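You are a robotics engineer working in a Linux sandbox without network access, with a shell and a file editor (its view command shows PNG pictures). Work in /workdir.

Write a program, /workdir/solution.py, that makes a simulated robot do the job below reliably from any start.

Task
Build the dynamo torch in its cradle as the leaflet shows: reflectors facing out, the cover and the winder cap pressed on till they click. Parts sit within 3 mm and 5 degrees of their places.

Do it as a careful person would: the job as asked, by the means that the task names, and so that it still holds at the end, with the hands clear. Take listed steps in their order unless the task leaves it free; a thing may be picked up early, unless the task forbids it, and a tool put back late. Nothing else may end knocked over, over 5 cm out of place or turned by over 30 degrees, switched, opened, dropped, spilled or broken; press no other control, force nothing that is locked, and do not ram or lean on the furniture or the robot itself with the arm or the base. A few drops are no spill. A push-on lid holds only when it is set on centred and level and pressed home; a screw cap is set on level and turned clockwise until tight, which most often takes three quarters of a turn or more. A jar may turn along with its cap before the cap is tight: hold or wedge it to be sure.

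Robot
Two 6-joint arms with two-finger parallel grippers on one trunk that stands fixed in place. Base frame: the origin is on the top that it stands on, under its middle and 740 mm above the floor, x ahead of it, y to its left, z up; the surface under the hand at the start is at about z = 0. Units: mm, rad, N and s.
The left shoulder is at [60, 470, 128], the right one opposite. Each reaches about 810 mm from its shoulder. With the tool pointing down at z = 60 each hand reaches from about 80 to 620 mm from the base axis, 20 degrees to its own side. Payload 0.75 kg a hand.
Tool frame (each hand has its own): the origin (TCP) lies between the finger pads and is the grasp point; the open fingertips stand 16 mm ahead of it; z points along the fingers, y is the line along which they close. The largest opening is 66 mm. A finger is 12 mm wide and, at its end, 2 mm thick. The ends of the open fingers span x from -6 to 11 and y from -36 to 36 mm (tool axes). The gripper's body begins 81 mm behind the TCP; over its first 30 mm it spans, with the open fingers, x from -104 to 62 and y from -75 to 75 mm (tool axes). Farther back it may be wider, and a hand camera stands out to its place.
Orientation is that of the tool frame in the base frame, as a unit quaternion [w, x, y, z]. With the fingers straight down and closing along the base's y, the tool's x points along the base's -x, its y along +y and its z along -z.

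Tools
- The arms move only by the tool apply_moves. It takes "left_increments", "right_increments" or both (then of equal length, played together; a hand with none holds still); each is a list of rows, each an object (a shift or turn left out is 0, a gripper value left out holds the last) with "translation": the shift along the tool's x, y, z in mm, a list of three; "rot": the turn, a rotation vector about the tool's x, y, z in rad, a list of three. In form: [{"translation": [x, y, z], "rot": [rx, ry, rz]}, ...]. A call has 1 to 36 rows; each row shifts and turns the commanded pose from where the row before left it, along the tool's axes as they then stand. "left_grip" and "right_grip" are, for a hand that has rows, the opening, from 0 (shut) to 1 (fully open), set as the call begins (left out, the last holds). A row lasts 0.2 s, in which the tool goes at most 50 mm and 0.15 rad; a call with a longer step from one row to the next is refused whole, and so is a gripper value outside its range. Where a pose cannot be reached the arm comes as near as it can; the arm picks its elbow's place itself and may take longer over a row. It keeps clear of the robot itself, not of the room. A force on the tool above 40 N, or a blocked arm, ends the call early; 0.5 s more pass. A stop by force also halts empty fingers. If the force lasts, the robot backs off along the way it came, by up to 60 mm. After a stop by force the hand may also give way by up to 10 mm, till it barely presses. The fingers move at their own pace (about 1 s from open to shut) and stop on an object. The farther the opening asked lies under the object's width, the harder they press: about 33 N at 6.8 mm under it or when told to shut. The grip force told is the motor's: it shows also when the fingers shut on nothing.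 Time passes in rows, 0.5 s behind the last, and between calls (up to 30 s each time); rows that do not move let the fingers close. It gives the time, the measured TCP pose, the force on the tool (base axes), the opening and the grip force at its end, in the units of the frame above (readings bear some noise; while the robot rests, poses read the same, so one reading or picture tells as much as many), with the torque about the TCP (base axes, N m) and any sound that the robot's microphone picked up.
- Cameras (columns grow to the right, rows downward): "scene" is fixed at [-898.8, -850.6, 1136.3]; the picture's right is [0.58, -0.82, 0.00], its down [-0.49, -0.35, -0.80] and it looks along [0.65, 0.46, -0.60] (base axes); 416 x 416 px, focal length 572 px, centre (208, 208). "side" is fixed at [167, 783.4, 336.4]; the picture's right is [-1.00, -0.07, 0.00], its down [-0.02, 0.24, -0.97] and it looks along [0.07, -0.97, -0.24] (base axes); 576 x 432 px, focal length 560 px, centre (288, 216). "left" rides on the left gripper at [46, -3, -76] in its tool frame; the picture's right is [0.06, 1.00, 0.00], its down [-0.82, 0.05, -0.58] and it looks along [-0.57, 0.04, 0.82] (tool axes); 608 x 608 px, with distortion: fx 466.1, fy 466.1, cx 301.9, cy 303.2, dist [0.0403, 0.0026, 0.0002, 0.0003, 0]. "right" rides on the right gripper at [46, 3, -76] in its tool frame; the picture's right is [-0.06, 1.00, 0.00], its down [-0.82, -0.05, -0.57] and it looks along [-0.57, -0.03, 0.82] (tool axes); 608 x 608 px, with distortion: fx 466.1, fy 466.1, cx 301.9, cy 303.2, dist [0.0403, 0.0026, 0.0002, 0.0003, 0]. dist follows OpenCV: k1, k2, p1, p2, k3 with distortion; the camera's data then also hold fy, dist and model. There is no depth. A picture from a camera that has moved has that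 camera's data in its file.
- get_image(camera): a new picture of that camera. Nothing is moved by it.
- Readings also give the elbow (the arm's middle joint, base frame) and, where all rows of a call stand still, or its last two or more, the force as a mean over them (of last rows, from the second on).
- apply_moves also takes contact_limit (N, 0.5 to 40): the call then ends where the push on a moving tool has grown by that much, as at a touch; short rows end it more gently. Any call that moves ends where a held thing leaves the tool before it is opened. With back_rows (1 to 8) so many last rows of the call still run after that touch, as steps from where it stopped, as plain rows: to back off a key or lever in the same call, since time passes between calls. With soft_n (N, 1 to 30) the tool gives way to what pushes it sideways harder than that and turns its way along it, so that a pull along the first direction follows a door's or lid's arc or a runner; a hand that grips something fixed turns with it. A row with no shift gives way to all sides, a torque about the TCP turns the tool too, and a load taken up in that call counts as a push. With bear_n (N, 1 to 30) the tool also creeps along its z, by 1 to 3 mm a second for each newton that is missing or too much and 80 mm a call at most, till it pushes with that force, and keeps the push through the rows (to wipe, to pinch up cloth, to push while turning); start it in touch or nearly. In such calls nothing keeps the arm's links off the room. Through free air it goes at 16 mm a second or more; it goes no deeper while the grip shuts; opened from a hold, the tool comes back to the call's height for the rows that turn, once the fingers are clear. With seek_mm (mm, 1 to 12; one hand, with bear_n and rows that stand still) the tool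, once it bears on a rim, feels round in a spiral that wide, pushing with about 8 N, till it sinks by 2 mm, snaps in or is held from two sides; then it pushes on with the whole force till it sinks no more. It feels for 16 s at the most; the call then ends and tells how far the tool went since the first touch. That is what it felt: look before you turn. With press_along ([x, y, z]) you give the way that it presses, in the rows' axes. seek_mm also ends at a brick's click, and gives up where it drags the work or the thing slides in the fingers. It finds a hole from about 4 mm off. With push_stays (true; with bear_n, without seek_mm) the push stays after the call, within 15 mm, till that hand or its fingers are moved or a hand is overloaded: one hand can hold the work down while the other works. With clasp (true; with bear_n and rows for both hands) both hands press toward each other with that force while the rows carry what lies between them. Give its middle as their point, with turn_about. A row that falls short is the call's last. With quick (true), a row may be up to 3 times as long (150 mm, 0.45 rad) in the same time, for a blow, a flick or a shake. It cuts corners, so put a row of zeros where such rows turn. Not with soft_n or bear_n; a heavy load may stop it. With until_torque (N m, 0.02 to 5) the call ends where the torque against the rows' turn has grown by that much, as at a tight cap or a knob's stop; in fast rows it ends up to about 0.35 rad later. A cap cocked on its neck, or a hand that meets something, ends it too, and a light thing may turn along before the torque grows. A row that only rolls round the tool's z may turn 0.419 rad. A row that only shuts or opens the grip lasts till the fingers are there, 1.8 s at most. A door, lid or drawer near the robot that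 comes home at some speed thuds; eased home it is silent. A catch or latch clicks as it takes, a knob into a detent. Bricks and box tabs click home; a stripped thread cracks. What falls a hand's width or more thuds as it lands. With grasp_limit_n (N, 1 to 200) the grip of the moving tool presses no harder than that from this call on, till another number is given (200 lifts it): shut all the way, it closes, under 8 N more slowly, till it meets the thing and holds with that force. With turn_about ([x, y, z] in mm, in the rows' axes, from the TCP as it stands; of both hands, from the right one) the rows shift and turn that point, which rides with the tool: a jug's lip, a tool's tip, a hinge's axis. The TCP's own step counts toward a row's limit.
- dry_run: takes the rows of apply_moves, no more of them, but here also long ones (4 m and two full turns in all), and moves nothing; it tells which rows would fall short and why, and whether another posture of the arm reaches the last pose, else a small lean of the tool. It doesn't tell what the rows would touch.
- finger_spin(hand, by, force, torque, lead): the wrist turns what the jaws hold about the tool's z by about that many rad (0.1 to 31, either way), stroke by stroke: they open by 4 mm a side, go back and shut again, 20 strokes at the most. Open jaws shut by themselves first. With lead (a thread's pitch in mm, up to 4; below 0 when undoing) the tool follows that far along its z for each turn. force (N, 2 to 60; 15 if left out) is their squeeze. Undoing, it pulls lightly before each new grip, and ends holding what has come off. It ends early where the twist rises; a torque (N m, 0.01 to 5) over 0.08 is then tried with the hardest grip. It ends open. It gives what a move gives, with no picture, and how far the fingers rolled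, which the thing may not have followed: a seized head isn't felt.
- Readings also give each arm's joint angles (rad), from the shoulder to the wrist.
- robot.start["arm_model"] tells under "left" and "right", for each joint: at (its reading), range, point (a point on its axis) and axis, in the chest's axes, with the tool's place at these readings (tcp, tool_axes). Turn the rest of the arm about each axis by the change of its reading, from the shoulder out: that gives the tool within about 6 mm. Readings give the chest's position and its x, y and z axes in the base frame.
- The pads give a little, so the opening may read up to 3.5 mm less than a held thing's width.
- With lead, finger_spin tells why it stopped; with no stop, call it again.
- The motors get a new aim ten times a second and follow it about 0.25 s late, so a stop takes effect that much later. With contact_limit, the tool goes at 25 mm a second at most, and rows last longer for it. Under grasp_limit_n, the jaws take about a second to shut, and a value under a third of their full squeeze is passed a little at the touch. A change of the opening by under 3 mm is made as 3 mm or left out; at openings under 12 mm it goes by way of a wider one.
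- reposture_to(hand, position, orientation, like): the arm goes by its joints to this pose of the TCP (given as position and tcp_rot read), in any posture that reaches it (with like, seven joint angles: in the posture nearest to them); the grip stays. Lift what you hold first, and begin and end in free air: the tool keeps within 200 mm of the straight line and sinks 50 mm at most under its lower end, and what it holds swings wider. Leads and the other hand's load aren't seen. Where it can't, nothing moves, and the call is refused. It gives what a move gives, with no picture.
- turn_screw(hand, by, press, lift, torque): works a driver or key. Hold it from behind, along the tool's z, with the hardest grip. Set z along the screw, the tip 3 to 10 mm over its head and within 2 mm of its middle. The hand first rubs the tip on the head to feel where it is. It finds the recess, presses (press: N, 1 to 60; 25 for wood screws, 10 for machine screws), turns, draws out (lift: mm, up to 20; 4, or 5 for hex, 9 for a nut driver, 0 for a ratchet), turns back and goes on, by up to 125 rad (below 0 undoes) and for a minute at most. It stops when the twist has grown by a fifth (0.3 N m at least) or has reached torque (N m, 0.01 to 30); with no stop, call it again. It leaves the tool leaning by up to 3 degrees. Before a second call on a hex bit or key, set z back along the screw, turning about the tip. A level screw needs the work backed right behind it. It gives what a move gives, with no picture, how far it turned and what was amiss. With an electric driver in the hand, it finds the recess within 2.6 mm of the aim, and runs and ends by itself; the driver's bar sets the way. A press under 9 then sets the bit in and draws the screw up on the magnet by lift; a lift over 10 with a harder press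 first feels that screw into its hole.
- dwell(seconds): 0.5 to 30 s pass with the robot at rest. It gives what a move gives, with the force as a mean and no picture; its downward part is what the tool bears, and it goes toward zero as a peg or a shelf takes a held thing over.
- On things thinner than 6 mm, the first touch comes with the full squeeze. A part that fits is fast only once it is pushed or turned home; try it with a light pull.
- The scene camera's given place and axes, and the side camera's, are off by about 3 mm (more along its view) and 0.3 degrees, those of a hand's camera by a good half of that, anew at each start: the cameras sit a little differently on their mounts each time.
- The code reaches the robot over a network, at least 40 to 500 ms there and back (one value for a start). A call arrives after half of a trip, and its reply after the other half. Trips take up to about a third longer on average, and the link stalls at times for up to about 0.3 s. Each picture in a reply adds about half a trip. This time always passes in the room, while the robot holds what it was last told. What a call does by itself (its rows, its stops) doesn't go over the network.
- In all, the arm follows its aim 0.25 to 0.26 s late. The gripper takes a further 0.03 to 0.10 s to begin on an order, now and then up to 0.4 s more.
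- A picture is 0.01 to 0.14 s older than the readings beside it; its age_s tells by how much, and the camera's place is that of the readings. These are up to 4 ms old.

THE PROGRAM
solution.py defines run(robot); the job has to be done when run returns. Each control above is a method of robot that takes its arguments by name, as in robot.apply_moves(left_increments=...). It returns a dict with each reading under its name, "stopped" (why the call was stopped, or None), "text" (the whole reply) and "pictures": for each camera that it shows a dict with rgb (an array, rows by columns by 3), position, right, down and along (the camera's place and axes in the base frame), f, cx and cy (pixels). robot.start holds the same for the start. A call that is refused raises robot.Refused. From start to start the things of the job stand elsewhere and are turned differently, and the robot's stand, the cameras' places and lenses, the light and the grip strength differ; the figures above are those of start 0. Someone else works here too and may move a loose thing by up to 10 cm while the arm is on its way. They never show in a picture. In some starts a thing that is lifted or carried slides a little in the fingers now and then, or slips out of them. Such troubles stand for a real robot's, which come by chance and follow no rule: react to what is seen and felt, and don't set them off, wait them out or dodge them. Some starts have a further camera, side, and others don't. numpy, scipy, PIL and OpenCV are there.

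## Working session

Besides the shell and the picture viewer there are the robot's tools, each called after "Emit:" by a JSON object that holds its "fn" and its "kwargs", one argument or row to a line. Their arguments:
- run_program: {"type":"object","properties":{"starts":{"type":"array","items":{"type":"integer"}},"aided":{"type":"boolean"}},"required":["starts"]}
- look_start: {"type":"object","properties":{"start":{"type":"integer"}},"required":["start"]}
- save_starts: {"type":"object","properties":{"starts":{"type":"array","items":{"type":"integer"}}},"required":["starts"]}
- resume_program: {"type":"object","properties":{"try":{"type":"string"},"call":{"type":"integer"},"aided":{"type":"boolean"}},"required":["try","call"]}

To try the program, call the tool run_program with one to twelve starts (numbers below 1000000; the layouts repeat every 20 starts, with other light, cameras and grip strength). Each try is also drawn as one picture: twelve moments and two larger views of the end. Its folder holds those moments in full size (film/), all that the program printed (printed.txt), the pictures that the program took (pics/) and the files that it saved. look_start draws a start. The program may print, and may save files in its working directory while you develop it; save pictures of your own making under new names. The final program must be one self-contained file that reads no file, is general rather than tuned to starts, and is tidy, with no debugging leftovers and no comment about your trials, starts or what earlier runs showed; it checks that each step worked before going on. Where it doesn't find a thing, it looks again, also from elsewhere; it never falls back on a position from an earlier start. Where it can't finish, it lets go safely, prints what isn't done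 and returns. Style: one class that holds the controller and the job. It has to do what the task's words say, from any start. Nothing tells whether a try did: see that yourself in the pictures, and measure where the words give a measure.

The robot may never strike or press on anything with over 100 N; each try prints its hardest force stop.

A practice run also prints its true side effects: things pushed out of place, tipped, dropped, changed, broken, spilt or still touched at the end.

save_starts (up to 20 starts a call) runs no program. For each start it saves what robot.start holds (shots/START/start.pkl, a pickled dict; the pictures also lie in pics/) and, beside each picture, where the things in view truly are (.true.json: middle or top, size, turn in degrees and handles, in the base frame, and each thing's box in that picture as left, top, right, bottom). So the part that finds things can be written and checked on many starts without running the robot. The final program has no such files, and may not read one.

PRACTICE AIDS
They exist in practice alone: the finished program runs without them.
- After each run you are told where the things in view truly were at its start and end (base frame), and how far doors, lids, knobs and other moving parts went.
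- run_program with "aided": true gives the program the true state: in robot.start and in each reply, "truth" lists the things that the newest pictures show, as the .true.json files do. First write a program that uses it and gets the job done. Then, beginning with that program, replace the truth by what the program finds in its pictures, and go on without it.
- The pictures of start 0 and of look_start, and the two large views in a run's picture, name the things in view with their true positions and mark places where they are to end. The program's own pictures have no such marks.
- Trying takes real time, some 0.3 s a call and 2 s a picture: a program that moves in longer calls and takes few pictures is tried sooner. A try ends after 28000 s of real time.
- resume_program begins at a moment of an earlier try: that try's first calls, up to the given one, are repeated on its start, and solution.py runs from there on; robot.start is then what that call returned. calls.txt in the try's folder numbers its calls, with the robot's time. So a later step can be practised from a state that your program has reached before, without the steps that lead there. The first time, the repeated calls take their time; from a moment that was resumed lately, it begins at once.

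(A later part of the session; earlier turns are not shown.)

```bash
cd /workdir && cat src/7_handling.py
```

```text
    # ------------------------------------------------------------ planning

    def seat(self, part, turn=0.0):
        return self.places[SHELL] @ upright(part.seat[0], 0, part.seat[1], turn)

    def ease(self, arm, goal, rise, opening, ignore):
        """The arm's least clearance on the way down to the tool pose goal from rise mm over it; -inf if it cannot go."""
        postures = [posture(arm, raised(goal, height)) for height in (0, rise)]
        if any(q is None for q in postures):
            return -np.inf
        return self.clearance(arm, np.array(postures), opening, ['other arm'] + ignore).min()

    def grips(self, arm, part, place, holds, leans):
        """The ways in which the arm can take the part from this place, the best first. What has failed counts for less."""
        reach = np.linalg.norm(place[:3, 3] - arm.points[1])
        grips = []
        for hold in holds:
            for turn, (roll, pitch) in product(hold.turns, leans):
                tool = grip_pose(hold, turn, roll, pitch)
                gap = min(self.ease(arm, place @ tool, part.high[2] - hold.height + 12, hold.gape, [part]), 18)
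                gap -= 7 * sum(np.linalg.norm(untwist(inv(T) @ place @ tool) / np.repeat((25, 0.3), 3)) < 1 for T in arm.failures)
                held = inv(grip_pose(hold, wrap(turn + 0.01, part.period) - 0.01 if part.period else 0, 0, pitch))
                merit = gap - reach / 100 - 35 * abs(roll) - 10 * abs(pitch) - 3 * (hold is not part.holds[0])
                grips.append(SimpleNamespace(arm=arm, hold=hold, tool=tool, held=held, gap=gap, merit=merit, onward=None))
        return sorted((grip for grip in grips if grip.gap > 1), key=lambda grip: -grip.merit)

    def seating(self, arm, part, held):
        """The merit and the turn of the best way for the arm to seat the part that it holds in the pose held, or None."""
        ways = []
        for turn in (0, np.pi) if part.period <= 180 * DEG else (0,):
            goal = self.seat(part, turn) @ inv(held)
            gap = self.ease(arm, goal, part.entry + HOVER, part.holds[0].width + 12, [SHELL, part] + self.fitted)
            if gap > 5:
                ways.append((min(gap, 25) - np.linalg.norm(goal[:3, 3] - arm.points[1]) / 60, turn))
        return max(ways, default=None)

    def direct_grip(self, part, place, arms):
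        """The best upright grip with which the part can go from this place straight to its seat, or None."""
        best, best_merit = None, -np.inf
        for arm in arms:
            for grip in self.grips(arm, part, place, part.holds[:1], LEANS[:1])[:2]:
                seating = self.seating(arm, part, grip.held)
                if seating and grip.merit + seating[0] > best_merit:
                    best, best_merit = grip, grip.merit + seating[0]
        return best

    def free_places(self, arm, load, near, takers):
        """Yields places on the table, the nearest first, where the arm can set the load down and a taker reaches it."""
        part = load.part
        xs, ys = np.meshgrid(np.arange(40, 480, 20.0), np.arange(-420, 421, 20.0))
        points = np.c_[xs.ravel(), ys.ravel(), np.zeros(xs.size)]
        room = self.table_room(points + (0, 0, 10), part) - part.high[1]
        reach = [np.linalg.norm((points - one.points[1])[:, :2], axis=1) for one in takers + [arm]]
        usable = (room > 22) & (np.min(reach, axis=0) > 200) & (np.min(reach[:-1], axis=0) < 565) & (reach[-1] < 580)
        for T in arm.failures:
            usable &= np.linalg.norm((points - T[:3, 3])[:, :2], axis=1) > 50
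        points, cost = points[usable], (np.linalg.norm(points - near, axis=1) - 6 * np.minimum(room, 60))[usable]
        for point, yaw in product(points[np.argsort(cost)[:150]], np.arange(12) * 30 * DEG):
            place = upright(*point, yaw)
            if (self.table_room(apply(place, part.outline), part).min() > 20
                    and self.ease(arm, place @ inv(load.pose), 25, load.hold.gape, [part]) > 12):
                yield place

    def plan(self, part):
        """The grip to take the part with; its onward place is set if the part must first be moved on the table."""
        place = self.places[part]
        direct = self.direct_grip(part, place, self.arms)
        if direct is not None and direct.gap > 6:
            return direct
        takers = [arm for arm in self.arms
                  if any(self.seating(arm, part, inv(grip_pose(part.holds[0], turn))) for turn in (0, np.pi))]
        grips = [grip for arm in self.arms for grip in self.grips(arm, part, place, part.holds, LEANS)[:4]]
        for grip in sorted(grips, key=lambda grip: -grip.merit) if takers else []:
            if direct is not None and direct.merit >= grip.merit - 2:
                break
            load = SimpleNamespace(part=part, hold=grip.hold, pose=grip.held)
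            for grip.onward in self.free_places(grip.arm, load, place[:3, 3], takers):
                then = self.direct_grip(part, grip.onward, takers)
                if then is not None and then.gap > 12:
                    return grip
        if direct is None:
            raise Trouble('no arm can bring the %s to its place' % part.name)
        return direct

    # ------------------------------------------------------------ handling

    def load_in(self, arm, place):
        """Where the load is, in the axes of this place."""
        return (inv(place) @ self.tool(arm) @ arm.load.pose)[:3, 3]

    def measure_load(self, arm, view, just_taken=False):
        """Measures how the load sits in the fingers, and tells whether the picture showed it.

        It may shift sideways as they shut and slide down as it is carried, so these are tried first."""
        part, others = arm.load.part, self.bodies(view, arm.load.part)
        sideways, down = (0, -2, 2, -4, 4), (0, 2.5, -2.5, 5)
        far_down = (*down, -5, -7.5, -10, *np.arange(7.5, part.high[2] - arm.load.hold.height, 2.5))
        doubt = (1.2, 0.3, 0.7, 0.005, 0.03, 0.015) if just_taken else (0.4, 0.3, 1.5, 0.005, 0.03, 0.01)
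        for shifts in (product(sideways, [0]) if just_taken else product([0], down), product(sideways[:3], far_down)):
            fits = [refine(view, part, inv(arm.mount) @ pose((x, 0, z)) @ arm.load.pose, doubt, others) for x, z in shifts]
            fit = max(fits, key=lambda fit: fit.fit + 0.12 * (fit is fits[0]))
            if fit.fit > 0.42:
                arm.load.pose = arm.mount @ fit.pose
                return True
        return False

    def take_hold(self, part, grip, goal):
        """Lowers the open fingers round the part till the tool is at goal, shuts them on it and lifts it."""
        arm, hold, opening = grip.arm, grip.hold, grip.arm.opening
        self.slide(arm, raised(goal, 1), 8)
        self.settle(arm, goal, 1.2, 4)
        self.settle(arm, goal, 2, 4)
        if not self.is_at(arm, goal, 2.5):
            arm.failures.append(goal)
            raise Trouble('the fingers do not get down beside the %s' % part.name)
        x, _, z = apply(inv(self.tool(arm)) @ self.places[part], (hold.x, 0, 0))
        self.grip(arm, 0)
        if not -3.6 < arm.opening - hold.width < (-0.5 if part is DRIVE_GEAR else 1.5):
            self.grip(arm, opening)
            arm.failures.append(goal)
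            raise Trouble('the fingers have no good hold of the %s' % part.name)
        arm.load = SimpleNamespace(part=part, hold=hold, pose=pose((x, 0, z), grip.held[:3, :3]) @ pose((-hold.x, 0, 0)))
        del self.places[part]
        self.measure_load(arm, self.look(arm), just_taken=True)
        self.slide(arm, lifted(arm, self.tool(arm), 20), 8)

    def pick(self, part, grip):
        """Takes the part off the table, measuring it again on the way down."""
        arm, hold, goal = grip.arm, grip.hold, self.places[part] @ grip.tool
        top = part.high[2] - hold.height
        roomy = self.ease(arm, raised(goal, top + 6), 0, FULL_OPENING, [part]) > 2
        self.travel(arm, lifted(arm, goal, top + 30), FULL_OPENING if roomy else hold.gape)
        for height in (top + 12, top + 6):
            if not self.locate(self.look(arm), part, 10, 0.1):
                raise Trouble('the %s is not where it was' % part.name)
            shift, goal = np.linalg.norm((self.places[part] @ grip.tool - goal)[:3, 3]), self.places[part] @ grip.tool
            if shift > 4 and self.ease(arm, goal, 0, hold.gape, [part]) < min(grip.gap, 3):
                raise Trouble('the %s has moved' % part.name)
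            self.settle(arm, raised(goal, height), 1.5, 3)
        self.grip(arm, hold.gape)
        self.take_hold(part, grip, goal)

    def lower(self, arm, place, offset):
        """Lowers the load step by step, offset from this place, till it rests on something."""
        for _ in range(20):
            height = self.load_in(arm, place)[2]
            goal = place @ pose((*offset, height - 2.5)) @ inv(arm.load.pose)
            for push in (1, 6):
                self.slide(arm, goal, 3, push)
                if self.load_in(arm, place)[2] < height - 1:
                    break
            else:
                return

    def let_go(self, arm):
        """Puts the load back on the map."""
        T = self.tool(arm) @ arm.load.pose
        self.places[arm.load.part], arm.load = upright(*T[:2, 3], 0, yaw_of(T)), None

    def release(self, arm):
        """Opens the fingers round the resting load and draws them up off it."""
        self.bear(arm, 0)
        part, hold = arm.load.part, arm.load.hold
        self.let_go(arm)
        self.grip(arm, hold.width + 12)
        self.slide(arm, lifted(arm, self.tool(arm), part.high[2] - hold.height + 15), 10)

    def put_down(self, arm, place):
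        """Sets the load down on this place of the table."""
        self.travel(arm, raised(place, 25) @ inv(arm.load.pose))
        self.measure_load(arm, self.look(arm))
        self.settle(arm, raised(place, 4) @ inv(arm.load.pose), 2, 3)
        self.lower(arm, place, (0, 0))
        if self.measure_load(arm, self.look(arm)) and self.load_in(arm, place)[2] > 8:
            arm.failures.append(self.tool(arm))
            raise Trouble('the %s does not get down to the table' % arm.load.part.name)
        self.release(arm)

    def press_home(self, arm):
        """Presses the load down ever harder till it clicks, and a little more."""
        for push in range(10, 35, 3):
            self.bear(arm, push)
            if self.clicked:
                self.bear(arm, push + 3)
                return True
        return False

    def sight_seat(self, arm, turn):
        """Measures the load and what it goes onto in one picture, and returns the load's seat as that picture has it."""
        part, view = arm.load.part, self.look(arm)
        self.measure_load(arm, view)
        camera, seat = camera_of(view), self.seat(part, turn)
        host, doubt, least = (DRIVE_GEAR, (1.5, 1.5, 0.4, 0.004, 0.004, 0.05), 25) if part is CAP else (
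            SHELL, (1, 1, 0.5, 0.004, 0.004, 0.01), 60)
        fit = refine(view, host, inv(camera) @ self.places[host], doubt, self.bodies(view, host), (9, 6, 4, 2.5))
        if fit.fit > 0.5 and fit.count > least:
            seat = camera @ fit.pose @ inv(self.places[host]) @ seat
        return upright(*seat[:2, 3], part.seat[1], yaw_of(seat))

    def insert(self, arm):
        """Sets the load in its place in the shell, trying the likeliest spots in turn till it sinks in."""
        part = arm.load.part
        seating = self.seating(arm, part, arm.load.pose)
        if seating is None:
            raise Trouble('the %s arm cannot seat the %s as it holds it' % (arm.hand, part.name))
        turn, misses, self.clicked = seating[1], [], False
        self.travel(arm, raised(self.seat(part, turn), part.entry + HOVER) @ inv(arm.load.pose))
        seat, height = self.sight_seat(arm, turn), part.entry
        for _ in range(20):
            offset = next_offset(misses)
            self.settle(arm, seat @ pose((*offset, height + 3)) @ inv(arm.load.pose), 0.8, 4)
            self.lower(arm, seat, offset)
            self.measure_load(arm, self.look(arm))
            *landed, height = self.load_in(arm, seat)
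            if part in CLICKING:
                if self.clicked or height < part.rim / 2 + 1 and self.press_home(arm):
                    return
            elif height < part.rim / 2:
                self.bear(arm, 8)
                return
            misses.append((offset, np.array(landed)))
            self.slide(arm, raised(self.tool(arm), 3.5), 3, 0)
        raise Trouble('the %s does not go into its place' % part.name)

    # ------------------------------------------------------------ the job

    def is_seated(self, arm, part):
        """Whether a picture from over the part shows it in its seat, and not on the seat's rim or elsewhere."""
        self.slide(arm, lifted(arm, self.tool(arm), 20))
        self.grip(arm, FULL_OPENING)
        view = self.look(arm)
        seat = inv(camera_of(view)) @ self.places[part]
        fits = [refine(view, part, seat @ pose(shift), (2, 2, 2, 0.03, 0.03, 0.05), self.bodies(view, part), (12, 7, 4, 2.5))
                for shift in ((0, 0, 0), (1.5, 0, 0), (-1.5, 0, 0), (0, 0, part.rim))]
        least = max(0.47, max(fit.fit for fit in fits) - 0.06)
        return any(fit.fit > least and np.all(np.abs(untwist(inv(seat) @ fit.pose)) < np.repeat((3.3, 5 * DEG), 3)) for fit in fits)

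    def install(self, part, grip):
        """Inserts the held part, and takes it up anew if it slips from the fingers over its seat or does not sit right."""
        arm = grip.arm
        for _ in range(3):
            inserted = self.attempt(lambda: self.insert(arm), lambda: self.release(arm))
            if arm.load is not None or np.linalg.norm((self.places[part] - self.seat(part))[:2, 3]) > 10:
                return
            self.places[part] = self.seat(part, np.pi * round(yaw_of(inv(self.seat(part)) @ self.places[part]) / np.pi))
            if inserted and (part in CLICKING or self.is_seated(arm, part)):
                self.fitted.append(part)
                return
            goal = self.places[part] @ inv(grip.held)
            self.travel(arm, lifted(arm, goal, part.high[2] + part.rim), grip.hold.width + 12)
            self.take_hold(part, grip, goal)

    def fit(self, part):
        """One go at a part: it goes into its seat, or to a spot of the table from which it can be taken there."""
        self.inspect(part)
        grip = self.plan(part)
        self.pick(part, grip)
        if grip.onward is None:
            self.install(part, grip)
        else:
            self.put_down(grip.arm, grip.onward)

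    def empty_hands(self):
        """Sets down on the table what a hand still holds."""
        for arm in self.arms:
            if arm.load is not None:
                self.grip(arm, 0)
                place = next(self.free_places(arm, arm.load, self.tool(arm)[:3, 3], [arm]), None)
                if place is None:
                    raise Trouble('there is no room to set the %s down' % arm.load.part.name)
                self.put_down(arm, place)

    def clear_away(self):
        self.empty_hands()
        for arm in self.arms:
            self.park(arm)

    def attempt(self, *steps):
        """Takes these steps in turn, and tells whether all of them worked."""
        try:
            for step in steps:
                step()
        except (Trouble, self.robot.Refused) as trouble:
            print('Setback: %s.' % trouble)
            return False
        return True

    def build(self):
        """Does the job as far as it can be done, leaves the hands empty and clear, and tells how it went."""
        if any(self.attempt(self.survey) for _ in range(2)):
            for part in PARTS:
                for _ in range(10):
                    if part not in self.fitted:
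                        self.attempt(self.empty_hands, lambda: self.fit(part))
                if part not in self.fitted:
                    break
        any(self.attempt(self.clear_away) for _ in range(3))
        missing = [part.name for part in PARTS if part not in self.fitted]
        print('Not fitted: %s.' % ', '.join(missing) if missing else 'The torch is built.')


def run(robot):
    TorchBuilder(robot).build()
```

```bash
cd /workdir && cat src/4_vision.py
```

```text
# ---------------------------------------------------------------- pictures

def project(view, points):
    """Pixels of points given in the camera's axes."""
    z = np.maximum(points[..., 2], 1.0)
    x, y = points[..., 0] / z, points[..., 1] / z
    k1, k2, p1, p2, k3 = view.dist
    r2 = np.minimum(x * x + y * y, 4.0)
    gain = 1 + r2 * (k1 + r2 * (k2 + r2 * k3))
    u = x * gain + 2 * p1 * x * y + p2 * (r2 + 2 * x * x)
    v = y * gain + p1 * (r2 + 2 * y * y) + 2 * p2 * x * y
    return np.stack([view.lens[0, 0] * u + view.lens[0, 2], view.lens[1, 1] * v + view.lens[1, 2]], -1)


def rays(view, pixels):
    flat = cv2.undistortPoints(np.asarray(pixels, float).reshape(-1, 1, 2), view.lens, view.dist).reshape(-1, 2)
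    return unit(np.c_[flat, np.ones(len(flat))])


def sample(image, pixels):
    """The image's values at these pixels; zero outside it."""
    pixels = np.asarray(pixels, np.float32)
    return cv2.remap(np.asarray(image, np.float32), pixels[..., 0], pixels[..., 1], cv2.INTER_LINEAR)


def make_view(picture, arm):
    lens = np.array([[picture['f'], 0, picture['cx']], [0, picture.get('fy', picture['f']), picture['cy']], [0, 0, 1.0]])
    read = converge(arm, read_camera(picture) @ inv(arm.given_mount), arm.read)
    return SimpleNamespace(arm=arm, rgb=picture['rgb'], lens=lens, f=picture['f'], read=read, opening=arm.opening,
                           dist=np.array(picture.get('dist', np.zeros(5)), float))


def camera_of(view):
    return forward(view.arm, view.read + view.arm.offset)[0] @ view.arm.mount


def finger_outline(side, opening):
    """A finger's corners as its camera sees them (tool axes): back edge, tip, front edge."""
    return np.array([(x, side * (opening / 2 + thick), z) for x, thick, z in FINGER])


def unhidden(view):
    """1 where the fingers leave the picture free."""
    to_camera = inv(view.arm.mount)
    left, right = (project(view, apply(to_camera, finger_outline(side, view.opening))) for side in (-1, 1))
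    free = np.ones(view.rgb.shape[:2], np.uint8)
    for outline, border in ((left, -2000), (right, 2600)):
        back, front = (outline[i] + 8 * (outline[i] - outline[j]) for i, j in ((0, 1), (-1, -2)))
        cv2.fillPoly(free, [np.round(np.r_[[back], outline, [front, (border, 2000)]]).astype(np.int32)], 0)
        cv2.fillPoly(free, [np.round([outline[1] + (0, 25), back, (border, 2000), (border, outline[1, 1] + 25)]).astype(np.int32)], 0)
    return cv2.erode(free, np.ones((9, 9), np.uint8))


def log_colours(rgb):
    """Red over green, blue over green and brightness, as logarithms."""
    logs = np.log(cv2.GaussianBlur(rgb.astype(np.float32), (0, 0), 0.9) + 6)
    return np.dstack([logs[..., 0] - logs[..., 1], logs[..., 2] - logs[..., 1], logs[..., 1]])


def table_tint(views):
    """The commonest tint in these pictures, which is the table's."""
    colours = np.concatenate([log_colours(view.rgb)[:300:4, ::4].reshape(-1, 3) for view in views])
    tints = colours[colours[:, 2] > np.log(60), :2]
    tint = np.median(tints, 0)
    for width in (0.1, 0.05, 0.03, 0.03):
        tint = tints[np.abs(tints - tint).max(1) < width].mean(0)
    return tint


def develop(view):
    """Adds its colours against the table's, the gains that make the table grey, and the part that the fingers leave free."""
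    colours, free = log_colours(view.rgb) - np.float32((*view.arm.tint, 0)), unhidden(view)
    table = (np.abs(colours[..., :2]).max(2) < 0.04) & (free > 0) & (colours[..., 2] > np.log(50))
    level = np.percentile(colours[..., 2][table], 60) if table.sum() > 3000 else np.log(130)
    colours[..., 2] -= level
    gains = GREY / np.exp(level + np.array([view.arm.tint[0], 0, view.arm.tint[1]]))
    return SimpleNamespace(**vars(view), colours=np.float16(colours), gains=np.float32(gains), free=free)


def balanced(view):
    """The picture with the table made a plain grey."""
    return (view.rgb + np.float32(6)) * view.gains


def looks_like(colours, material):
    """From 0 to 1: how well each colour suits the material."""
    low, high = COLOUR_RANGE[material]
    beyond = np.maximum(np.maximum(low - colours, colours - high), 0) / COLOUR_SLACK[material]
    return np.exp(-0.5 * (beyond ** 2).sum(-1)).astype(np.float32)


# ---------------------------------------------------------------- finding a part by its colours

def match(view, part, guesses, reach):
    """Shifts the part's look in each pose (camera axes) up to reach mm over the picture and keeps the best one."""
    middle = np.mean([apply(T, part.middle) for T in guesses], 0)
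    scale = view.f * np.linalg.norm(middle) / middle[2] ** 2
    cell = max(1.0, part.radius * scale / 26)
    centre = project(view, middle)
    spread = max(np.linalg.norm(apply(T, part.middle) - middle) for T in guesses)
    half, play = int((part.radius + spread) * scale / cell * 1.1) + 8, int(reach * scale / cell) + 1
    steps = np.arange(-half - play, half + play + 1) * cell
    pixels = centre + np.stack(np.meshgrid(steps, steps), -1)
    free = sample(view.free, pixels)
    colours = sample(view.colours, pixels)
    suits = {m: looks_like(colours, m) for m in {solid.material for solid in part.solids} | {0}}
    plain = 1 - np.max([suits[m] for m in suits if m], axis=0) * (1 - suits[0])
    directions = rays(view, pixels[play:-play, play:-play])
    best = None
    for index, T in enumerate(guesses):
        _, material, _, which = cast([(part, T)], directions)
        material, inside = material.reshape(2 * half + 1, -1), which.reshape(2 * half + 1, -1) == 0
        if not inside.any():
            continue
        near, far = (cv2.dilate(inside.astype(np.float32), np.ones((n, n))) for n in (3, 13))
        ring = far - near
        masks = {m: (inside & (material == m)).astype(np.float32) for m in np.unique(material[inside])}
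        total = sum(np.sqrt(mask.sum()) for mask in masks.values())
        layers = [(suits[m], mask / np.sqrt(mask.sum()) / total) for m, mask in masks.items()] + [(plain, ring / ring.sum() / 2)]
        score = sum(cv2.matchTemplate(np.float32((suit - 0.4) * free), np.float32(mask), cv2.TM_CCORR) for suit, mask in layers)
        row, column = np.unravel_index(score.argmax(), score.shape)
        if best is None or score[row, column] > best.score:
            window = np.s_[row:row + 2 * half + 1, column:column + 2 * half + 1]
            seen = sum((mask * free[window]).sum() for _, mask in layers[:-1])
            a, b = rays(view, [centre, centre + cell * (np.array([column, row]) - play)])
            best = SimpleNamespace(
                score=score[row, column], index=index, pose=pose(R=rot(np.cross(a, b))) @ T, seen=seen,
                suits=sum((suit[window] * mask * free[window]).sum() for suit, mask in layers[:-1]) / max(seen, 1e-6),
                on_table=(suits[0][window] * ring * free[window]).sum() / max((ring * free[window]).sum(), 1e-6))
    return best


# ---------------------------------------------------------------- measuring a part by its edges

def visible_edges(view, part, T, others=()):
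    """The edge points that should show, with the change of colour to be expected across each."""
    edges = part.edges
    eye = unit(edges[:, :3] - inv(T)[:3, 3])
    tangent, one, two, bevel = edges[:, 3:6], edges[:, 6:9], edges[:, 9:12], edges[:, 12:13]
    facing = [(eye * face).sum(1) < 0 for face in (one, two)]
    rim = facing[0] != facing[1]
    across = np.cross(eye, tangent)
    steep = np.linalg.norm(across, axis=1) > 0.3
    across = unit(across) * np.where((across * (one + two)).sum(1) < 0, -1, 1)[:, None]
    points = edges[:, :3] + bevel * (np.where(rim[:, None], across, unit(one + two)) - one - two)
    pixels = project(view, apply(T, points))
    free = sample(view.free, pixels[:, None] + 4 * np.array([(1, 1), (-1, -1)])).min(1) > 0.99
    index = np.flatnonzero(free & steep & (rim | (facing[0] & (edges[:, 13] == 0))))
    at, normal = apply(T, edges[index, :3]), across[index] @ T[:3, :3].T
    probes = unit(np.concatenate([unit(at) + side / view.f * normal for side in (-0.03, -1.3, 1.3)]))
    depth, material, surface, _ = (x.reshape(3, len(index), *x.shape[1:]) for x in cast([(part, T), *others], probes))
    shade = np.where(np.isfinite(depth), 0.62 + 0.38 * np.clip(surface @ T[:3, 2], 0, 1), 1.0)
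    gap = np.minimum(depth[2], 1e4) - np.minimum(depth[1], 1e4)
    shade[2] *= np.where((material[1] == material[2]) & (gap > 2.5), 0.8, 1.0)
    inner, outer = (RGB[material[i]] * shade[i, :, None] for i in (1, 2))
    keep = (depth[0] > np.linalg.norm(at, axis=1) - 0.3) & (np.linalg.norm(outer - inner, axis=1) > 10)
    keep &= depth[1] > np.linalg.norm(at, axis=1) - 8
    mean = unit(unit(inner) + unit(outer))
    brighter = ((outer - inner) * mean).sum(1, keepdims=True)
    tint = outer - inner - brighter * mean
    tinted = np.linalg.norm(tint, axis=1) > 7
    shiny = SHINY[material[1]] | SHINY[material[2]]
    plain = np.abs(brighter[:, 0]) > 5 * np.linalg.norm(tint, axis=1)
    change = np.where(shiny[:, None], tint, np.where(plain[:, None], outer - inner, tint + 0.1 * brighter * mean))
    return SimpleNamespace(index=index[keep], points=points[index][keep], across=across[index][keep], change=unit(change)[keep],
                           tinted=tinted[keep], shiny=shiny[keep], toothed=edges[index[keep], 14] > 0)


def image_normals(view, T, points, across):
    at, normal = apply(T, points), across @ T[:3, :3].T
    pixels = project(view, at)
    along = unit(project(view, at + 0.1 * np.cross(normal, unit(at))) - pixels)
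    out = np.c_[-along[:, 1], along[:, 0]]
    return pixels, out * np.sign(((project(view, at + 0.1 * normal) - pixels) * out).sum(1))[:, None]


def find_edges(image, pixels, normals, change, reach, shiny=False):
    """For each pixel, how far along its normal the colour changes in the way expected, and how strongly.

    Beside shiny metal a change of brightness counts either way."""
    sigma = max(0.8, reach / 10)
    steps = np.arange(-reach - 3 * sigma - 1, reach + 3 * sigma + 1.01, 0.5)
    line = pixels[:, None] + steps[None, :, None] * normals[:, None]
    along = np.c_[-normals[:, 1], normals[:, 0]][:, None]
    profile = np.mean([sample(image, line + shift * along) for shift in (-1.5, 0, 1.5)], axis=0)
    rise = gaussian_filter1d(profile, 2 * sigma, axis=1, order=1) * 5 * sigma
    slope = np.einsum('nsc,nc->ns', rise, change) + np.reshape(shiny, (-1, 1)) * np.abs(rise.mean(2)) * 0.6
    a, b, c = slope[:, :-2], slope[:, 1:-1], slope[:, 2:]
    steps = steps[1:-1]
    peaks = np.where((b >= a) & (b > c) & (b > 3.5) & (np.abs(steps) <= reach), b, 0)
    at = np.arange(len(pixels)), (peaks * np.exp(-0.5 * (steps / reach) ** 2)).argmax(1)
    return steps[at[1]] + 0.25 * (a[at] - c[at]) / np.minimum(a[at] - 2 * b[at] + c[at], -1e-3) * (peaks[at] > 0), peaks[at]


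def edge_jacobian(view, T, points, normals):
    """How far each point moves along its normal in the picture, for a twist of the body about its origin."""
    at = apply(T, points)
    pixels = project(view, at)
    shift = np.stack([((project(view, at + 0.01 * T[:3, k]) - pixels) * normals).sum(1) * 100 for k in range(3)], 1)
    return np.c_[shift, np.cross(points, shift)]


def meet_edges(view, T, edges, reach):
    """Looks for these edges in the picture; a gear's teeth are blurred into one rim for it."""
    pixels, normals = image_normals(view, T, edges.points, edges.across)
    image = balanced(view)
    offset, strength = find_edges(image, pixels, normals, edges.change, reach, edges.shiny)
    if edges.toothed.any():
        blurred = cv2.GaussianBlur(image, (0, 0), 0.6 * view.f / T[2, 3])
        rim = find_edges(blurred, pixels, normals, edges.change, reach, edges.shiny)
        offset, strength = np.where(edges.toothed, rim, (offset, strength))
    return pixels + offset[:, None] * normals, normals, strength


def refine(view, part, T, doubt, others=(), reaches=(7, 4, 2.5)):
    """Fits the pose T (camera axes) to the picture's edges. doubt: how far T may be off, in mm and rad.

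    Where the rim of a gear shows depends on what lies behind its teeth, so its swell is fitted too."""
    prior, swell = T, 0.0
    stiffness = np.diag(1 / np.r_[doubt, 2.0] ** 2)
    for reach in reaches:
        edges = visible_edges(view, part, T, others)
        if len(edges.points) < 12:
            return NO_FIT
        found, normals, strength = meet_edges(view, T, edges, reach)
        trust = np.minimum(1, strength / 12) * np.where(edges.tinted, 1.0, 0.5)
        J = np.c_[edge_jacobian(view, T, edges.points, normals), edges.toothed]
        for step in range(6):
            error = ((found - project(view, apply(T, edges.points))) * normals).sum(1) - swell * edges.toothed
            scale = max(0.7, reach * 0.55 ** (step + 1))
            weight = trust / (1 + (error / scale) ** 2) ** 2 / max(scale, 1.0) ** 2
            information = J.T @ (J * weight[:, None])
            pull = J.T @ (weight * error) + stiffness @ np.r_[untwist(inv(T) @ prior), -swell]
            change = np.linalg.solve(information + stiffness, pull)
            T, swell = T @ twist(change[:6]), swell + change[6]
    error = ((found - project(view, apply(T, edges.points))) * normals).sum(1) - swell * edges.toothed
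    good = (strength > 0) & (np.abs(error) < 1.2 + edges.toothed)
    return SimpleNamespace(pose=T, fit=good.mean(), count=good.sum(), information=information[:6, :6], edges=edges, good=good)


def spun(part, T, yaw):
    """The pose T turned about the part's own middle."""
    return T @ pose(part.middle) @ upright(0, 0, 0, yaw) @ pose(-part.middle)


def match_standing(view, part, expected, reach, yaws):
    """Matches the part standing near the pose expected (base frame), turned by any of these yaws."""
    camera = camera_of(view)
    if apply(inv(camera) @ expected, part.middle)[2] < part.radius * 0.6 + 30:
        return None
    found = match(view, part, [inv(camera) @ spun(part, expected, yaw) for yaw in yaws], reach)
    if found is not None:
        turned = spun(part, expected, yaws[found.index])
        ray, middle = camera[:3, :3] @ apply(found.pose, part.middle), apply(turned, part.middle)
        found.place = pose(camera[:3, 3] + ray * (middle[2] - camera[2, 3]) / min(ray[2], -1.0) - middle) @ turned
    return found


def measure_mount(views):
    """Where the camera sits on its hand, from the outline of the fingers in its pictures."""
    mount = views[0].arm.mount
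    share = np.linspace(0.1, 0.9, 12)[:, None]
    for reach in (20, 10, 5, 3):
        rows, offsets = [], []
        for view in views:
            for side in (-1, 1):
                outline = finger_outline(side, view.opening)
                points = np.concatenate([outline[i] + share * (outline[i + 1] - outline[i]) for i in (0, 1, 3)])
                along = np.repeat(np.diff(outline, axis=0)[[0, 1, 3]], len(share), 0)
                pixels, normals = image_normals(view, inv(mount), points, side * unit(np.cross(along, points - mount[:3, 3])))
                offset, strength = find_edges(balanced(view), pixels, normals, np.full(points.shape, 3 ** -0.5), reach)
                good = (strength > 25) & np.all((pixels > 25) & (pixels < len(view.rgb) - 25), axis=1)
                rows.append(edge_jacobian(view, inv(mount), points, normals)[good, :3])
                offsets.append(offset[good])
        J, offsets = np.concatenate(rows), np.concatenate(offsets)
        shift = least_squares(lambda x: np.r_[J @ x - offsets, x / 2], np.zeros(3), loss='cauchy', f_scale=reach / 5).x
        mount = pose(-shift) @ mount
    return mount


# ---------------------------------------------------------------- searching the table

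def on_table(view, pixels, height):
    """Where the rays of these pixels meet the level height over the table; far off if they never do."""
    camera = camera_of(view)
    directions = rays(view, pixels) @ camera[:3, :3].T
    return camera[:3, 3] + directions * ((height - camera[2, 3]) / np.minimum(directions[:, 2], -0.01))[:, None]


def in_work_area(points):
    return box_distance(points[..., :2], *WORK_AREA) < 0


def patches(view, material, least, most, height):
    """The middles (base frame) of the material's patches in the work area, between these sizes in square mm."""
    mask = (looks_like(view.colours, material) * view.free > 0.5).astype(np.uint8)
    _, _, stats, pixels = cv2.connectedComponentsWithStats(cv2.morphologyEx(mask, cv2.MORPH_CLOSE, np.ones((3, 3))))
    points = on_table(view, pixels, height)
    areas = stats[:, cv2.CC_STAT_AREA] * (apply(inv(camera_of(view)), points)[:, 2] / view.f) ** 2
    keep = (areas > least) & (areas < most) & (stats[:, cv2.CC_STAT_AREA] > 4) & in_work_area(points)
    return points[1:][keep[1:]]


def sharpness(view, part, place):
    """How well the picture would show the part there: its size, times the share of it that is in view."""
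    points = apply(inv(camera_of(view)) @ place, part.outline)
    return (sample(view.free, project(view, points)[None])[0] * (points[:, 2] > 30)).mean() ** 2 / np.linalg.norm(points.mean(0))


def find_leaflet(views):
    """The leaflet's pose that puts paper on its face and table around it, by ever finer random search; or None."""
    papers = [(looks_like(view.colours, MATERIAL['white']) - looks_like(view.colours, 0)) * view.free for view in views]
    slope = np.array([0, np.cos(LEAFLET_SLOPE), np.sin(LEAFLET_SLOPE)])
    random = np.random.default_rng(0)
    guesses = random.uniform((150, -500, -np.pi), (750, 500, 0), (12000, 3))
    for margin in (40, 25, 15, 8, 5, 3):
        xs, rises = np.linspace(-1, 1, 9) * (LEAFLET_HALF - margin), np.array([0, 25, 50, 90]) + margin
        face = [(x, 0, 0) + margin * slope for x in xs] + [(x, 0, 0) + rise * slope for x in xs[::4] for rise in rises]
        around = [(x, -margin, 0) for x in xs] + [(s * (LEAFLET_HALF + margin), 0, 0) + rise * slope for s in (-1, 1) for rise in rises]
        x, y, z = np.array(face + around).T
        c, s = np.cos(guesses[:, 2:]), np.sin(guesses[:, 2:])
        points = np.stack([guesses[:, :1] + c * x - s * y, guesses[:, 1:2] + s * x + c * y, z + 0 * c], -1)
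        total, count = 0, 0.5
        for view, paper in zip(views, papers):
            pixels = project(view, apply(inv(camera_of(view)), points))
            total, count = total + sample(cv2.GaussianBlur(paper, (0, 0), margin / 2), pixels), count + sample(view.free, pixels)
        scores = (total / count * np.r_[np.ones(len(face)), -np.ones(len(around))]).mean(1)
        best = guesses[np.argsort(-scores)[:15]]
        guesses = np.repeat(best, 60, 0) + random.normal(size=(900, 3)) * margin * (0.4, 0.4, 0.0025)
    return upright(*best[:, :2].mean(0), 0, best[:, 2].mean()) if scores.max() > 0.3 else None


def find_clutter(views):
    """Points of the table that wide, strongly coloured things such as bins stand on or hide."""
    steps = np.arange(-900, 900, 10.0)
    grid = np.stack(np.meshgrid(steps, steps, [0.0]), -1)[:, :, 0]
    tinted, bare = False, False
    for view in views:
        points = apply(inv(camera_of(view)), grid)
        pixels = project(view, points)
        seen, colours = (sample(view.free, pixels) > 0.99) & (points[..., 2] > 30), sample(view.colours, pixels)
        tinted = tinted | (seen & (np.abs(colours[..., :2]).max(2) > 0.3))
        bare = bare | (seen & (looks_like(colours, 0) > 0.3))
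    return grid[cv2.morphologyEx(np.uint8(tinted & ~bare), cv2.MORPH_OPEN, np.ones((7, 7))) > 0]


def square_turn(view, T):
    """By how much the drive gear (camera axes) must be turned for its square's bright top to lie as in the picture."""
    grey = cv2.GaussianBlur(np.log(balanced(view).mean(2)), (0, 0), 0.7)
    shifts = np.stack(np.meshgrid(*[np.arange(-4, 4.1)] * 2), -1).reshape(-1, 1, 2)
    eye = unit(inv(T)[:3, 3] * (1, 1, 0))
    normals = np.arange(-180, 180, 2) * DEG
    rises = []
    for normal in normals:
        side = T @ upright(0, 0, 23.5, normal)
        inner, outer = (sample(grey, project(view, apply(side, [(x, y, 0) for y in np.linspace(-3.2, 3.2, 12)])) + shifts)
                        for x in (3.6, 4.4))
        rises.append(np.tanh((inner - outer) / 0.15).mean(1) * max(0, eye @ (np.cos(normal), np.sin(normal), 0)) ** 2)
    return wrap(normals[np.reshape(rises, (4, 45, -1)).sum(0).max(1).argmax()], 90 * DEG)
```

```bash
cd /workdir && cat src/5_motion.py src/3_parts.py
```

```text
class Trouble(Exception):
    """A step that did not work out."""


class TorchBuilder:
    """Holds the controller of both arms, what they know of the table, and the job."""

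    def __init__(self, robot):
        self.robot = robot
        self.reply = robot.start
        self.arms = [make_arm(robot.start, hand) for hand in ('left', 'right')]
        self.leaflet = None
        self.clutter = None
        self.places = {}
        self.fitted = []
        self.clicked = False
        self.take_readings(robot.start)

    # ------------------------------------------------------------ moving

    def take_readings(self, reply):
        self.reply = reply
        self.clicked |= any(sound in str(reply.get('heard')) for sound in ('snap', 'click'))
        for arm in self.arms:
            angles = np.array(reply[arm.hand + '_joint angles'])[arm.real]
            T, points, axes = forward(arm, angles)
            rounding = np.array(reply[arm.hand + '_position']) - T[:3, 3]
            arm.read = angles + np.linalg.lstsq(np.cross(axes, T[:3, 3] - points).T, rounding, rcond=0.1)[0]
            arm.opening = reply[arm.hand + '_opening']
        return reply

    def joints(self, arm):
        return arm.read + arm.offset

    def tool(self, arm):
        """Where the tool truly is."""
        return forward(arm, self.joints(arm))[0]

    def other(self, arm):
        return self.arms[arm is self.arms[0]]

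    def anchor(self, arm):
        """Rows are relative and their sum drifts: give the robot the present aim anew, as an absolute pose."""
        arm.trim = np.zeros(6)
        aim = arm.read + lead(arm, arm.read, 0, 0)
        T = forward(arm, aim)[0]
        x, y, z, w = Rotation.from_matrix(T[:3, :3]).as_quat().tolist()
        try:
            self.take_readings(self.robot.reposture_to(hand=arm.hand, position=T[:3, 3].tolist(), orientation=[w, x, y, z],
                                                       like=self.reply[arm.hand + '_joint angles']))
        except self.robot.Refused:
            aim = aim if arm.aim is None else arm.aim
        arm.aim = aim

    def send(self, arm, rows, opening=None):
        """Plays the rows. It is trouble if they are stopped or the load is lost."""
        grip = {} if opening is None else {arm.hand + '_grip': float(np.clip(opening / FULL_OPENING, 0, 1))}
        stopped = self.take_readings(self.robot.apply_moves(**{arm.hand + '_increments': rows}, **grip))['stopped']
        if arm.load is not None and arm.opening < 0.5 * arm.load.hold.width:
            stopped = 'the %s is not in the fingers' % arm.load.part.name
            self.let_go(arm)
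        if stopped:
            arm.aim = arm.read + lead(arm, arm.read, 0, 0)
            raise Trouble('the %s arm was stopped: %s' % (arm.hand, stopped))

    def grip(self, arm, opening):
        self.send(arm, [{}], opening)

    def follow(self, arm, path, opening=None, push=None):
        """Plays postures, one a row, leading each joint by its sag and friction.

        push: the force straight down, in N, where the tool may be in touch."""
        before, heading, aims = self.joints(arm), np.zeros(6), []
        for q in path:
            moving = np.abs(q - before) > 0.0012
            heading, before = np.where(moving, np.sign(q - before), heading), np.where(moving, q, before)
            aims.append(q - arm.offset + lead(arm, q, heading, push or 0))
        poses, rows = forward(arm, np.array([arm.aim] + aims))[0], []
        for a, b in zip(poses, poses[1:]):
            step = untwist(inv(a) @ b)
            n = int(max(np.linalg.norm(step[:3]) / 49, np.linalg.norm(step[3:]) / 0.148)) + 1
            rows += [{'translation': (rot(-step[3:] * i / n) @ step[:3] / n).tolist(), 'rot': (step[3:] / n).tolist()}
                     for i in range(n)]
        for first in range(0, len(rows), 36):
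            self.send(arm, rows[first:first + 36], opening)
        arm.aim = aims[-1]
        if push is None:
            arm.trim += 0.3 * np.abs(heading) * np.clip(path[-1] - self.joints(arm), -0.012, 0.012)

    def bear(self, arm, push):
        self.follow(arm, [self.joints(arm)] * 2, push=push)

    def paced(self, arm, corners, speed):
        """Postures, one a row, through these corners at speed mm a row, eased at both ends."""
        corners = np.array(corners)
        poses = forward(arm, corners)[0]
        cost = [max(np.linalg.norm(step[:3]) / speed, np.linalg.norm(step[3:]) / 0.13, 1e-6)
                for step in (untwist(inv(a) @ b) for a, b in zip(poses, poses[1:]))]
        at = np.r_[0, np.cumsum(cost)]
        n = int(np.ceil(at[-1] + min(1.0, at[-1])))
        pace = np.minimum(1, np.minimum(np.arange(n) + 1, n - np.arange(n)) / 2)
        times = at[-1] * np.cumsum(pace) / pace.sum()
        return np.stack([np.interp(times, at, column) for column in corners.T], 1)

    def line(self, arm, q, goal):
        """Postures along the straight way from posture q to the tool pose goal, or None."""
        T = forward(arm, q)[0]
        step = untwist(inv(T) @ goal)
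        n = int(max(np.linalg.norm(step[:3]) / 12, np.linalg.norm(step[3:]) / 0.1)) + 1
        path = [q]
        for i in range(n):
            path.append(converge(arm, T @ twist(step * (i + 1) / n), path[-1]))
            if path[-1] is None:
                return None
        return path

    def slide(self, arm, goal, speed=15.0, push=None):
        """Moves the tool straight to goal."""
        path = self.line(arm, self.joints(arm), goal)
        if path is None:
            raise Trouble('the %s arm cannot reach that far' % arm.hand)
        self.follow(arm, self.paced(arm, path, speed), push=push)

    def is_at(self, arm, goal, within):
        """Whether the point between the fingertips is within so many mm of where the tool pose goal puts it."""
        error = untwist(inv(goal @ TIPS) @ self.tool(arm) @ TIPS)
        return max(np.hypot(*error[:2]), abs(error[2]) / 1.5, np.linalg.norm(error[3:]) * 35) < within

    def settle(self, arm, goal, within, tries):
        """Corrects the tool's pose till it is within so many mm of goal, or the tries are used up."""
        for _ in range(tries):
            if not self.is_at(arm, goal, within):
                self.slide(arm, goal)

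    def room(self, points, ignore=()):
        """How far these points are from the trunk and from all that is known on the table, but the things to ignore."""
        gaps = [trunk_distance(points)]
        gaps += [part.distance(apply(inv(T), points)) for part, T in self.places.items() if part not in ignore]
        if self.leaflet is not None:
            gaps.append(leaflet_distance(apply(inv(self.leaflet), points)))
        if self.clutter is not None:
            beside = self.clutter.query(points[..., :2], distance_upper_bound=200)[0] - 10
            gaps.append(np.maximum(beside, points[..., 2] - CLUTTER_TOP))
        return np.min(gaps, axis=0)

    def table_room(self, points, part):
        """How far these points of the table are from the arms' feet and from all else but the part."""
        return np.min([self.room(points, [part])] + [plinth_distance(arm, points) for arm in self.arms], axis=0)

    def clearance(self, arm, postures, opening, ignore=()):
        """For each posture, how far the arm and its load stay from everything known, but the things to ignore."""
        hand, links = body_points(arm, postures, opening)
        if arm.load is not None and arm.load.part not in ignore:
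            T = forward(arm, np.atleast_2d(postures))[0] @ arm.load.pose
            hand = np.concatenate([hand, arm.load.part.outline @ T[:, :3, :3].transpose(0, 2, 1) + T[:, None, :3, 3]], 1)
        points = np.concatenate([hand, links], 1)
        girth = np.r_[np.zeros(hand.shape[1]), np.full(links.shape[1], 35.0)]
        gaps = [self.room(points, ignore)]
        if 'other arm' not in ignore:
            other = self.other(arm)
            other_hand, other_links = body_points(other, self.joints(other), other.opening)
            gaps += [cKDTree(other_hand[0]).query(points)[0] - 40, cKDTree(other_links[0]).query(points)[0] - 70]
        gaps = np.minimum((np.min(gaps, axis=0) - girth).min(1), plinth_distance(arm, hand).min(1))
        return np.where(is_barred(arm, postures, opening), np.minimum(gaps, 0), gaps)

    def route(self, arm, goal, opening):
        """The corners of a way to the posture goal that keeps clear: over the loose parts, and no higher than need be."""
        here = self.joints(arm)
        ends = [forward(arm, q)[0] for q in (here, goal)]
        hub = arm.points[1] + (230, -np.sign(arm.points[1][1]) * 260, 0)
        margin = 30 if arm.load is None else 18
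        best, best_gap = None, -np.inf
        for height in (75, 95, 115, 140, 200, 290, 0):
            up, down = (self.line(arm, q, lifted(arm, T, height - T[2, 3]) if height > T[2, 3] else T)
                        for q, T in zip((here, goal), ends))
            if up is None or down is None:
                continue
            middle = posture(arm, pose((*hub[:2], max(height, 75)), DOWN))
            for between in ([], [np.r_[middle[:5], up[-1][5]], np.r_[middle[:5], down[-1][5]]]):
                turns = [up[-1]] + between + [down[-1]]
                across = [q for a, b in zip(turns, turns[1:]) for q in np.linspace(a, b, int(np.abs(b - a).max() / 0.04) + 2)]
                way = np.array(up + across + down[::-1])
                gaps = self.clearance(arm, way, opening)
                tips = forward(arm, way)[0] @ TIPS
                wanted = np.min([gap - 2 + 60 * np.abs(way - q).max(1) for gap, q in zip(gaps[[0, -1]], (here, goal))], axis=0)
                gap = min((gaps - np.minimum(margin, wanted)).min(), tips[:, 2, 3].min() - min(40, tips[[0, -1], 2, 3].min() - 3))
                if gap >= 0:
                    return way
                if gap > best_gap:
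                    best, best_gap = way, gap
        if best_gap < -12:
            raise Trouble('the %s arm has no clear way' % arm.hand)
        return best

    def drive(self, arm, goal, opening=None):
        """Takes the tool through free air to the pose goal."""
        q = posture(arm, goal)
        if q is None:
            raise Trouble('the %s arm cannot reach that far' % arm.hand)
        self.anchor(arm)
        way = self.route(arm, q, max(arm.opening, opening or 0))
        arm.parked = False
        self.follow(arm, self.paced(arm, way, 45 if arm.load is None else 25), opening)

    def park(self, arm):
        if not arm.parked:
            x, y, _ = arm.points[1]
            self.drive(arm, pose((x + 230, y - np.sign(y) * 30, 230), DOWN))
            arm.parked = True

    def travel(self, arm, goal, opening=None):
        """Drives one arm, with the other one out of its way."""
        self.park(self.other(arm))
        self.drive(arm, goal, opening)
# ---------------------------------------------------------------- the torch

def shell_solids():
    """The torch's shell in its cradle: x runs from the reflector's end to the winder's, z up from the table."""
    solids = [block(-90.1, 90.1, -48.1, 48.1, 0, 10.65, 'wood', 0.65), block(-69, 69, -27, 27, 12, 16, 'red'),
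              block(-42.45, -40.15, -23, 23, 16, 21, 'red', 0.3), block(-21.45, -19.1, -23, 23, 16, 21, 'red', 0.3),
              drum(-6, 13.25, 16, 20.1, 'red'), drum(-6, 11.4, 20.1, 20.12, 'groove'),
              drum(15, 3.9, 16, 28.2, 'red'), drum(15, 1.9, 36.9, 37.2, 'steel'),
              drum(43, 5, 16, 35.9, 'red'), drum(43, 2.5, 44, 44.3, 'steel')]
    for s in (-1, 1):
        solids += [block(s * 71.05, s * 78.65, -36.65, 36.65, 10.65, 19.6, 'wood', 0.6),
                   block(-71.05, 71.05, s * 28.95, s * 36.65, 10.65, 19.6, 'wood', 0.6),
                   block(s * 65, s * 71.05, -28.95, 28.95, 16, 20.2, 'red', 0.6),
                   block(-65, 65, s * 23, s * 28.95, 16, 20.2, 'red', 0.6),
                   block(s * 65, s * 67.1, -17.7, 17.7, 20.2, 25, 'red', 0.3),
                   block(-40, 60, s * 23, s * 24.9, 20.2, 25, 'red', 0.3),
                   block(-40.15, -21.45, s * 17.7, s * 23, 16, 21, 'red', 0.3)]
    return solids


def make_hold(width, height, step=180 * DEG, turn=0.0, x=0.0):
    """A way to hold a part: the fingers' gap, their tips' height over its foot, the turns that serve and the spot along it."""
    return SimpleNamespace(width=width, height=height, turns=turn + step * np.arange(round(360 * DEG / step)), x=x,
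                           gape=min(FULL_OPENING, width + 18))


def make_parts():
    """The parts in the leaflet's order.

    seat: x and z of its place in the shell; entry and rim: the most and the least that it stands over its place when it
    has missed it; period: the least turn that leaves it alike (0: round); holds: the one to seat it with, and spare
    ones to move it out of a tight spot."""
    sides = (-1, 1)
    discs = [drum(0, 9.37, 0, 1.3, 'steel', frame=pose((-9.5, s * 10.4, 15.9), rot((0, -90 * DEG, 0)))) for s in sides]
    arrow = prism([(-6.45, 0), (5.2, -8.4), (5.2, 8.4)], 26.1, 26.2, 'white')
    poles = [block(-3.1, 3.1, s * 7.9, s * 13.05, 22, 22.1, 'steel') for s in sides]
    hub = [block(s * 4.55, s * 9.5, -9.5, 9.5, 0, 10.05, 'black', 0.6) for s in sides]
    hub += [block(-4.55, 4.55, s * 4.55, s * 9.5, 0, 10.05, 'black', 0.6) for s in sides]
    return [
        Part('reflector block', [block(-9.5, 9.5, -22.05, 22.05, 0, 26.1, 'black', 1.0), arrow] + discs, 'black',
             seat=(-53.1, 16), entry=10, rim=6, period=360 * DEG, holds=[make_hold(44, 10), make_hold(20, 10, turn=90 * DEG)]),
        Part('cell pack', [block(-8.4, 8.4, -16.85, 16.85, 0, 22, 'green', 2.2)] + poles, 'green',
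             seat=(-30.8, 16), entry=6, rim=6, period=180 * DEG, holds=[make_hold(34, 11.5), make_hold(17, 11.5, turn=90 * DEG)]),
        Part('dynamo', [drum(0, 11, 0, 12, 'steel'), drum(0, 11.1, 3.5, 8.6, 'copper'),
                             drum(0, 4, 12, 18, 'brass', toothed=True)], 'brass',
             seat=(-6, 16), entry=6, rim=6, period=0, holds=[make_hold(22, 5, 30 * DEG)]),
        Part('small gear', [drum(0, 16.55, 0, 3.05, 'white', toothed=True), drum(0, 5.95, 3.05, 14, 'white', toothed=True),
                                 drum(0, 2.23, 14, 14.05, 'hole')], 'white',
             seat=(15, 29), entry=10, rim=10, period=0, holds=[make_hold(11, 5, 30 * DEG)]),
        Part('drive gear', [drum(0, 21.55, 0, 3, 'yellow', toothed=True), drum(0, 7.05, 3, 12, 'yellow', 0.4),
                                 block(-4, 4, -4, 4, 12, 23.6, 'yellow', 0.5), drum(0, 2.55, 23.6, 29.05, 'yellow', 0.4)], 'yellow',
             seat=(43, 37), entry=9, rim=9, period=90 * DEG, holds=[make_hold(8, 14, 90 * DEG)]),
        Part('cover', [block(-70, 70, -27.9, 27.9, 0, 26.3, 'glass'), drum(43, 8.05, 26.3, 26.35, 'table')], 'glass',
             seat=(0, 21.5), entry=22, rim=4.5, period=360 * DEG, holds=[make_hold(56, 5)]),
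        Part('winder', hub + [block(-56, -9.5, -5.75, 5.75, 0, 5, 'black', 0.6), drum(-49.3, 7.4, 5, 26, 'red', 2.4)], 'red',
             seat=(43, 49), entry=12, rim=10, period=360 * DEG, holds=[make_hold(19, 2.5), make_hold(15, 12, 30 * DEG, x=-49.3)]),
        Part('winder cap', [drum(0, 7.85, 0, 11, 'red', 0.9)], 'red',
             seat=(43, 61), entry=6.4, rim=6.4, period=0, holds=[make_hold(16, 2.5, 30 * DEG)])]


SHELL = Part('shell', shell_solids(), 'wood', period=360 * DEG)
PARTS = make_parts()
REFLECTOR, CELLS, DYNAMO, SMALL_GEAR, DRIVE_GEAR, COVER, WINDER, CAP = PARTS
CLICKING = (COVER, CAP)


def grip_pose(hold, turn, roll=0.0, pitch=0.0):
    """The tool's pose on the part, turned about it, and leaning along (roll) and across (pitch) the fingers' gap."""
    height = hold.height + 4 * abs(np.sin(pitch)) + hold.gape / 2 * abs(np.sin(roll))
    return upright(hold.x, 0, height, turn) @ pose(R=DOWN @ rot((roll, 0, 0)) @ rot((0, pitch, 0))) @ inv(TIPS)


def next_offset(misses):
    """The offset from a seat's estimated place to aim at next, given where the misses were aimed and where they landed."""
    grid = np.stack(np.meshgrid(*[np.arange(-4, 4.1, 0.25)] * 2), -1)
    far = ((grid / (1.1, 0.7)) ** 2).sum(-1)
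    belief = np.exp(-far / 2) + 0.05 * np.exp(-far / 8)
    drift = sum(landed - aimed for aimed, landed in misses) / (len(misses) + 1)
    for _, landed in misses:
        belief *= 1 - 0.85 * np.exp(-(((grid + drift - landed) ** 2).sum(-1) / 0.9 ** 2) ** 2)
    return grid.reshape(-1, 2)[cv2.GaussianBlur(belief, (0, 0), 2.5).argmax()]
```

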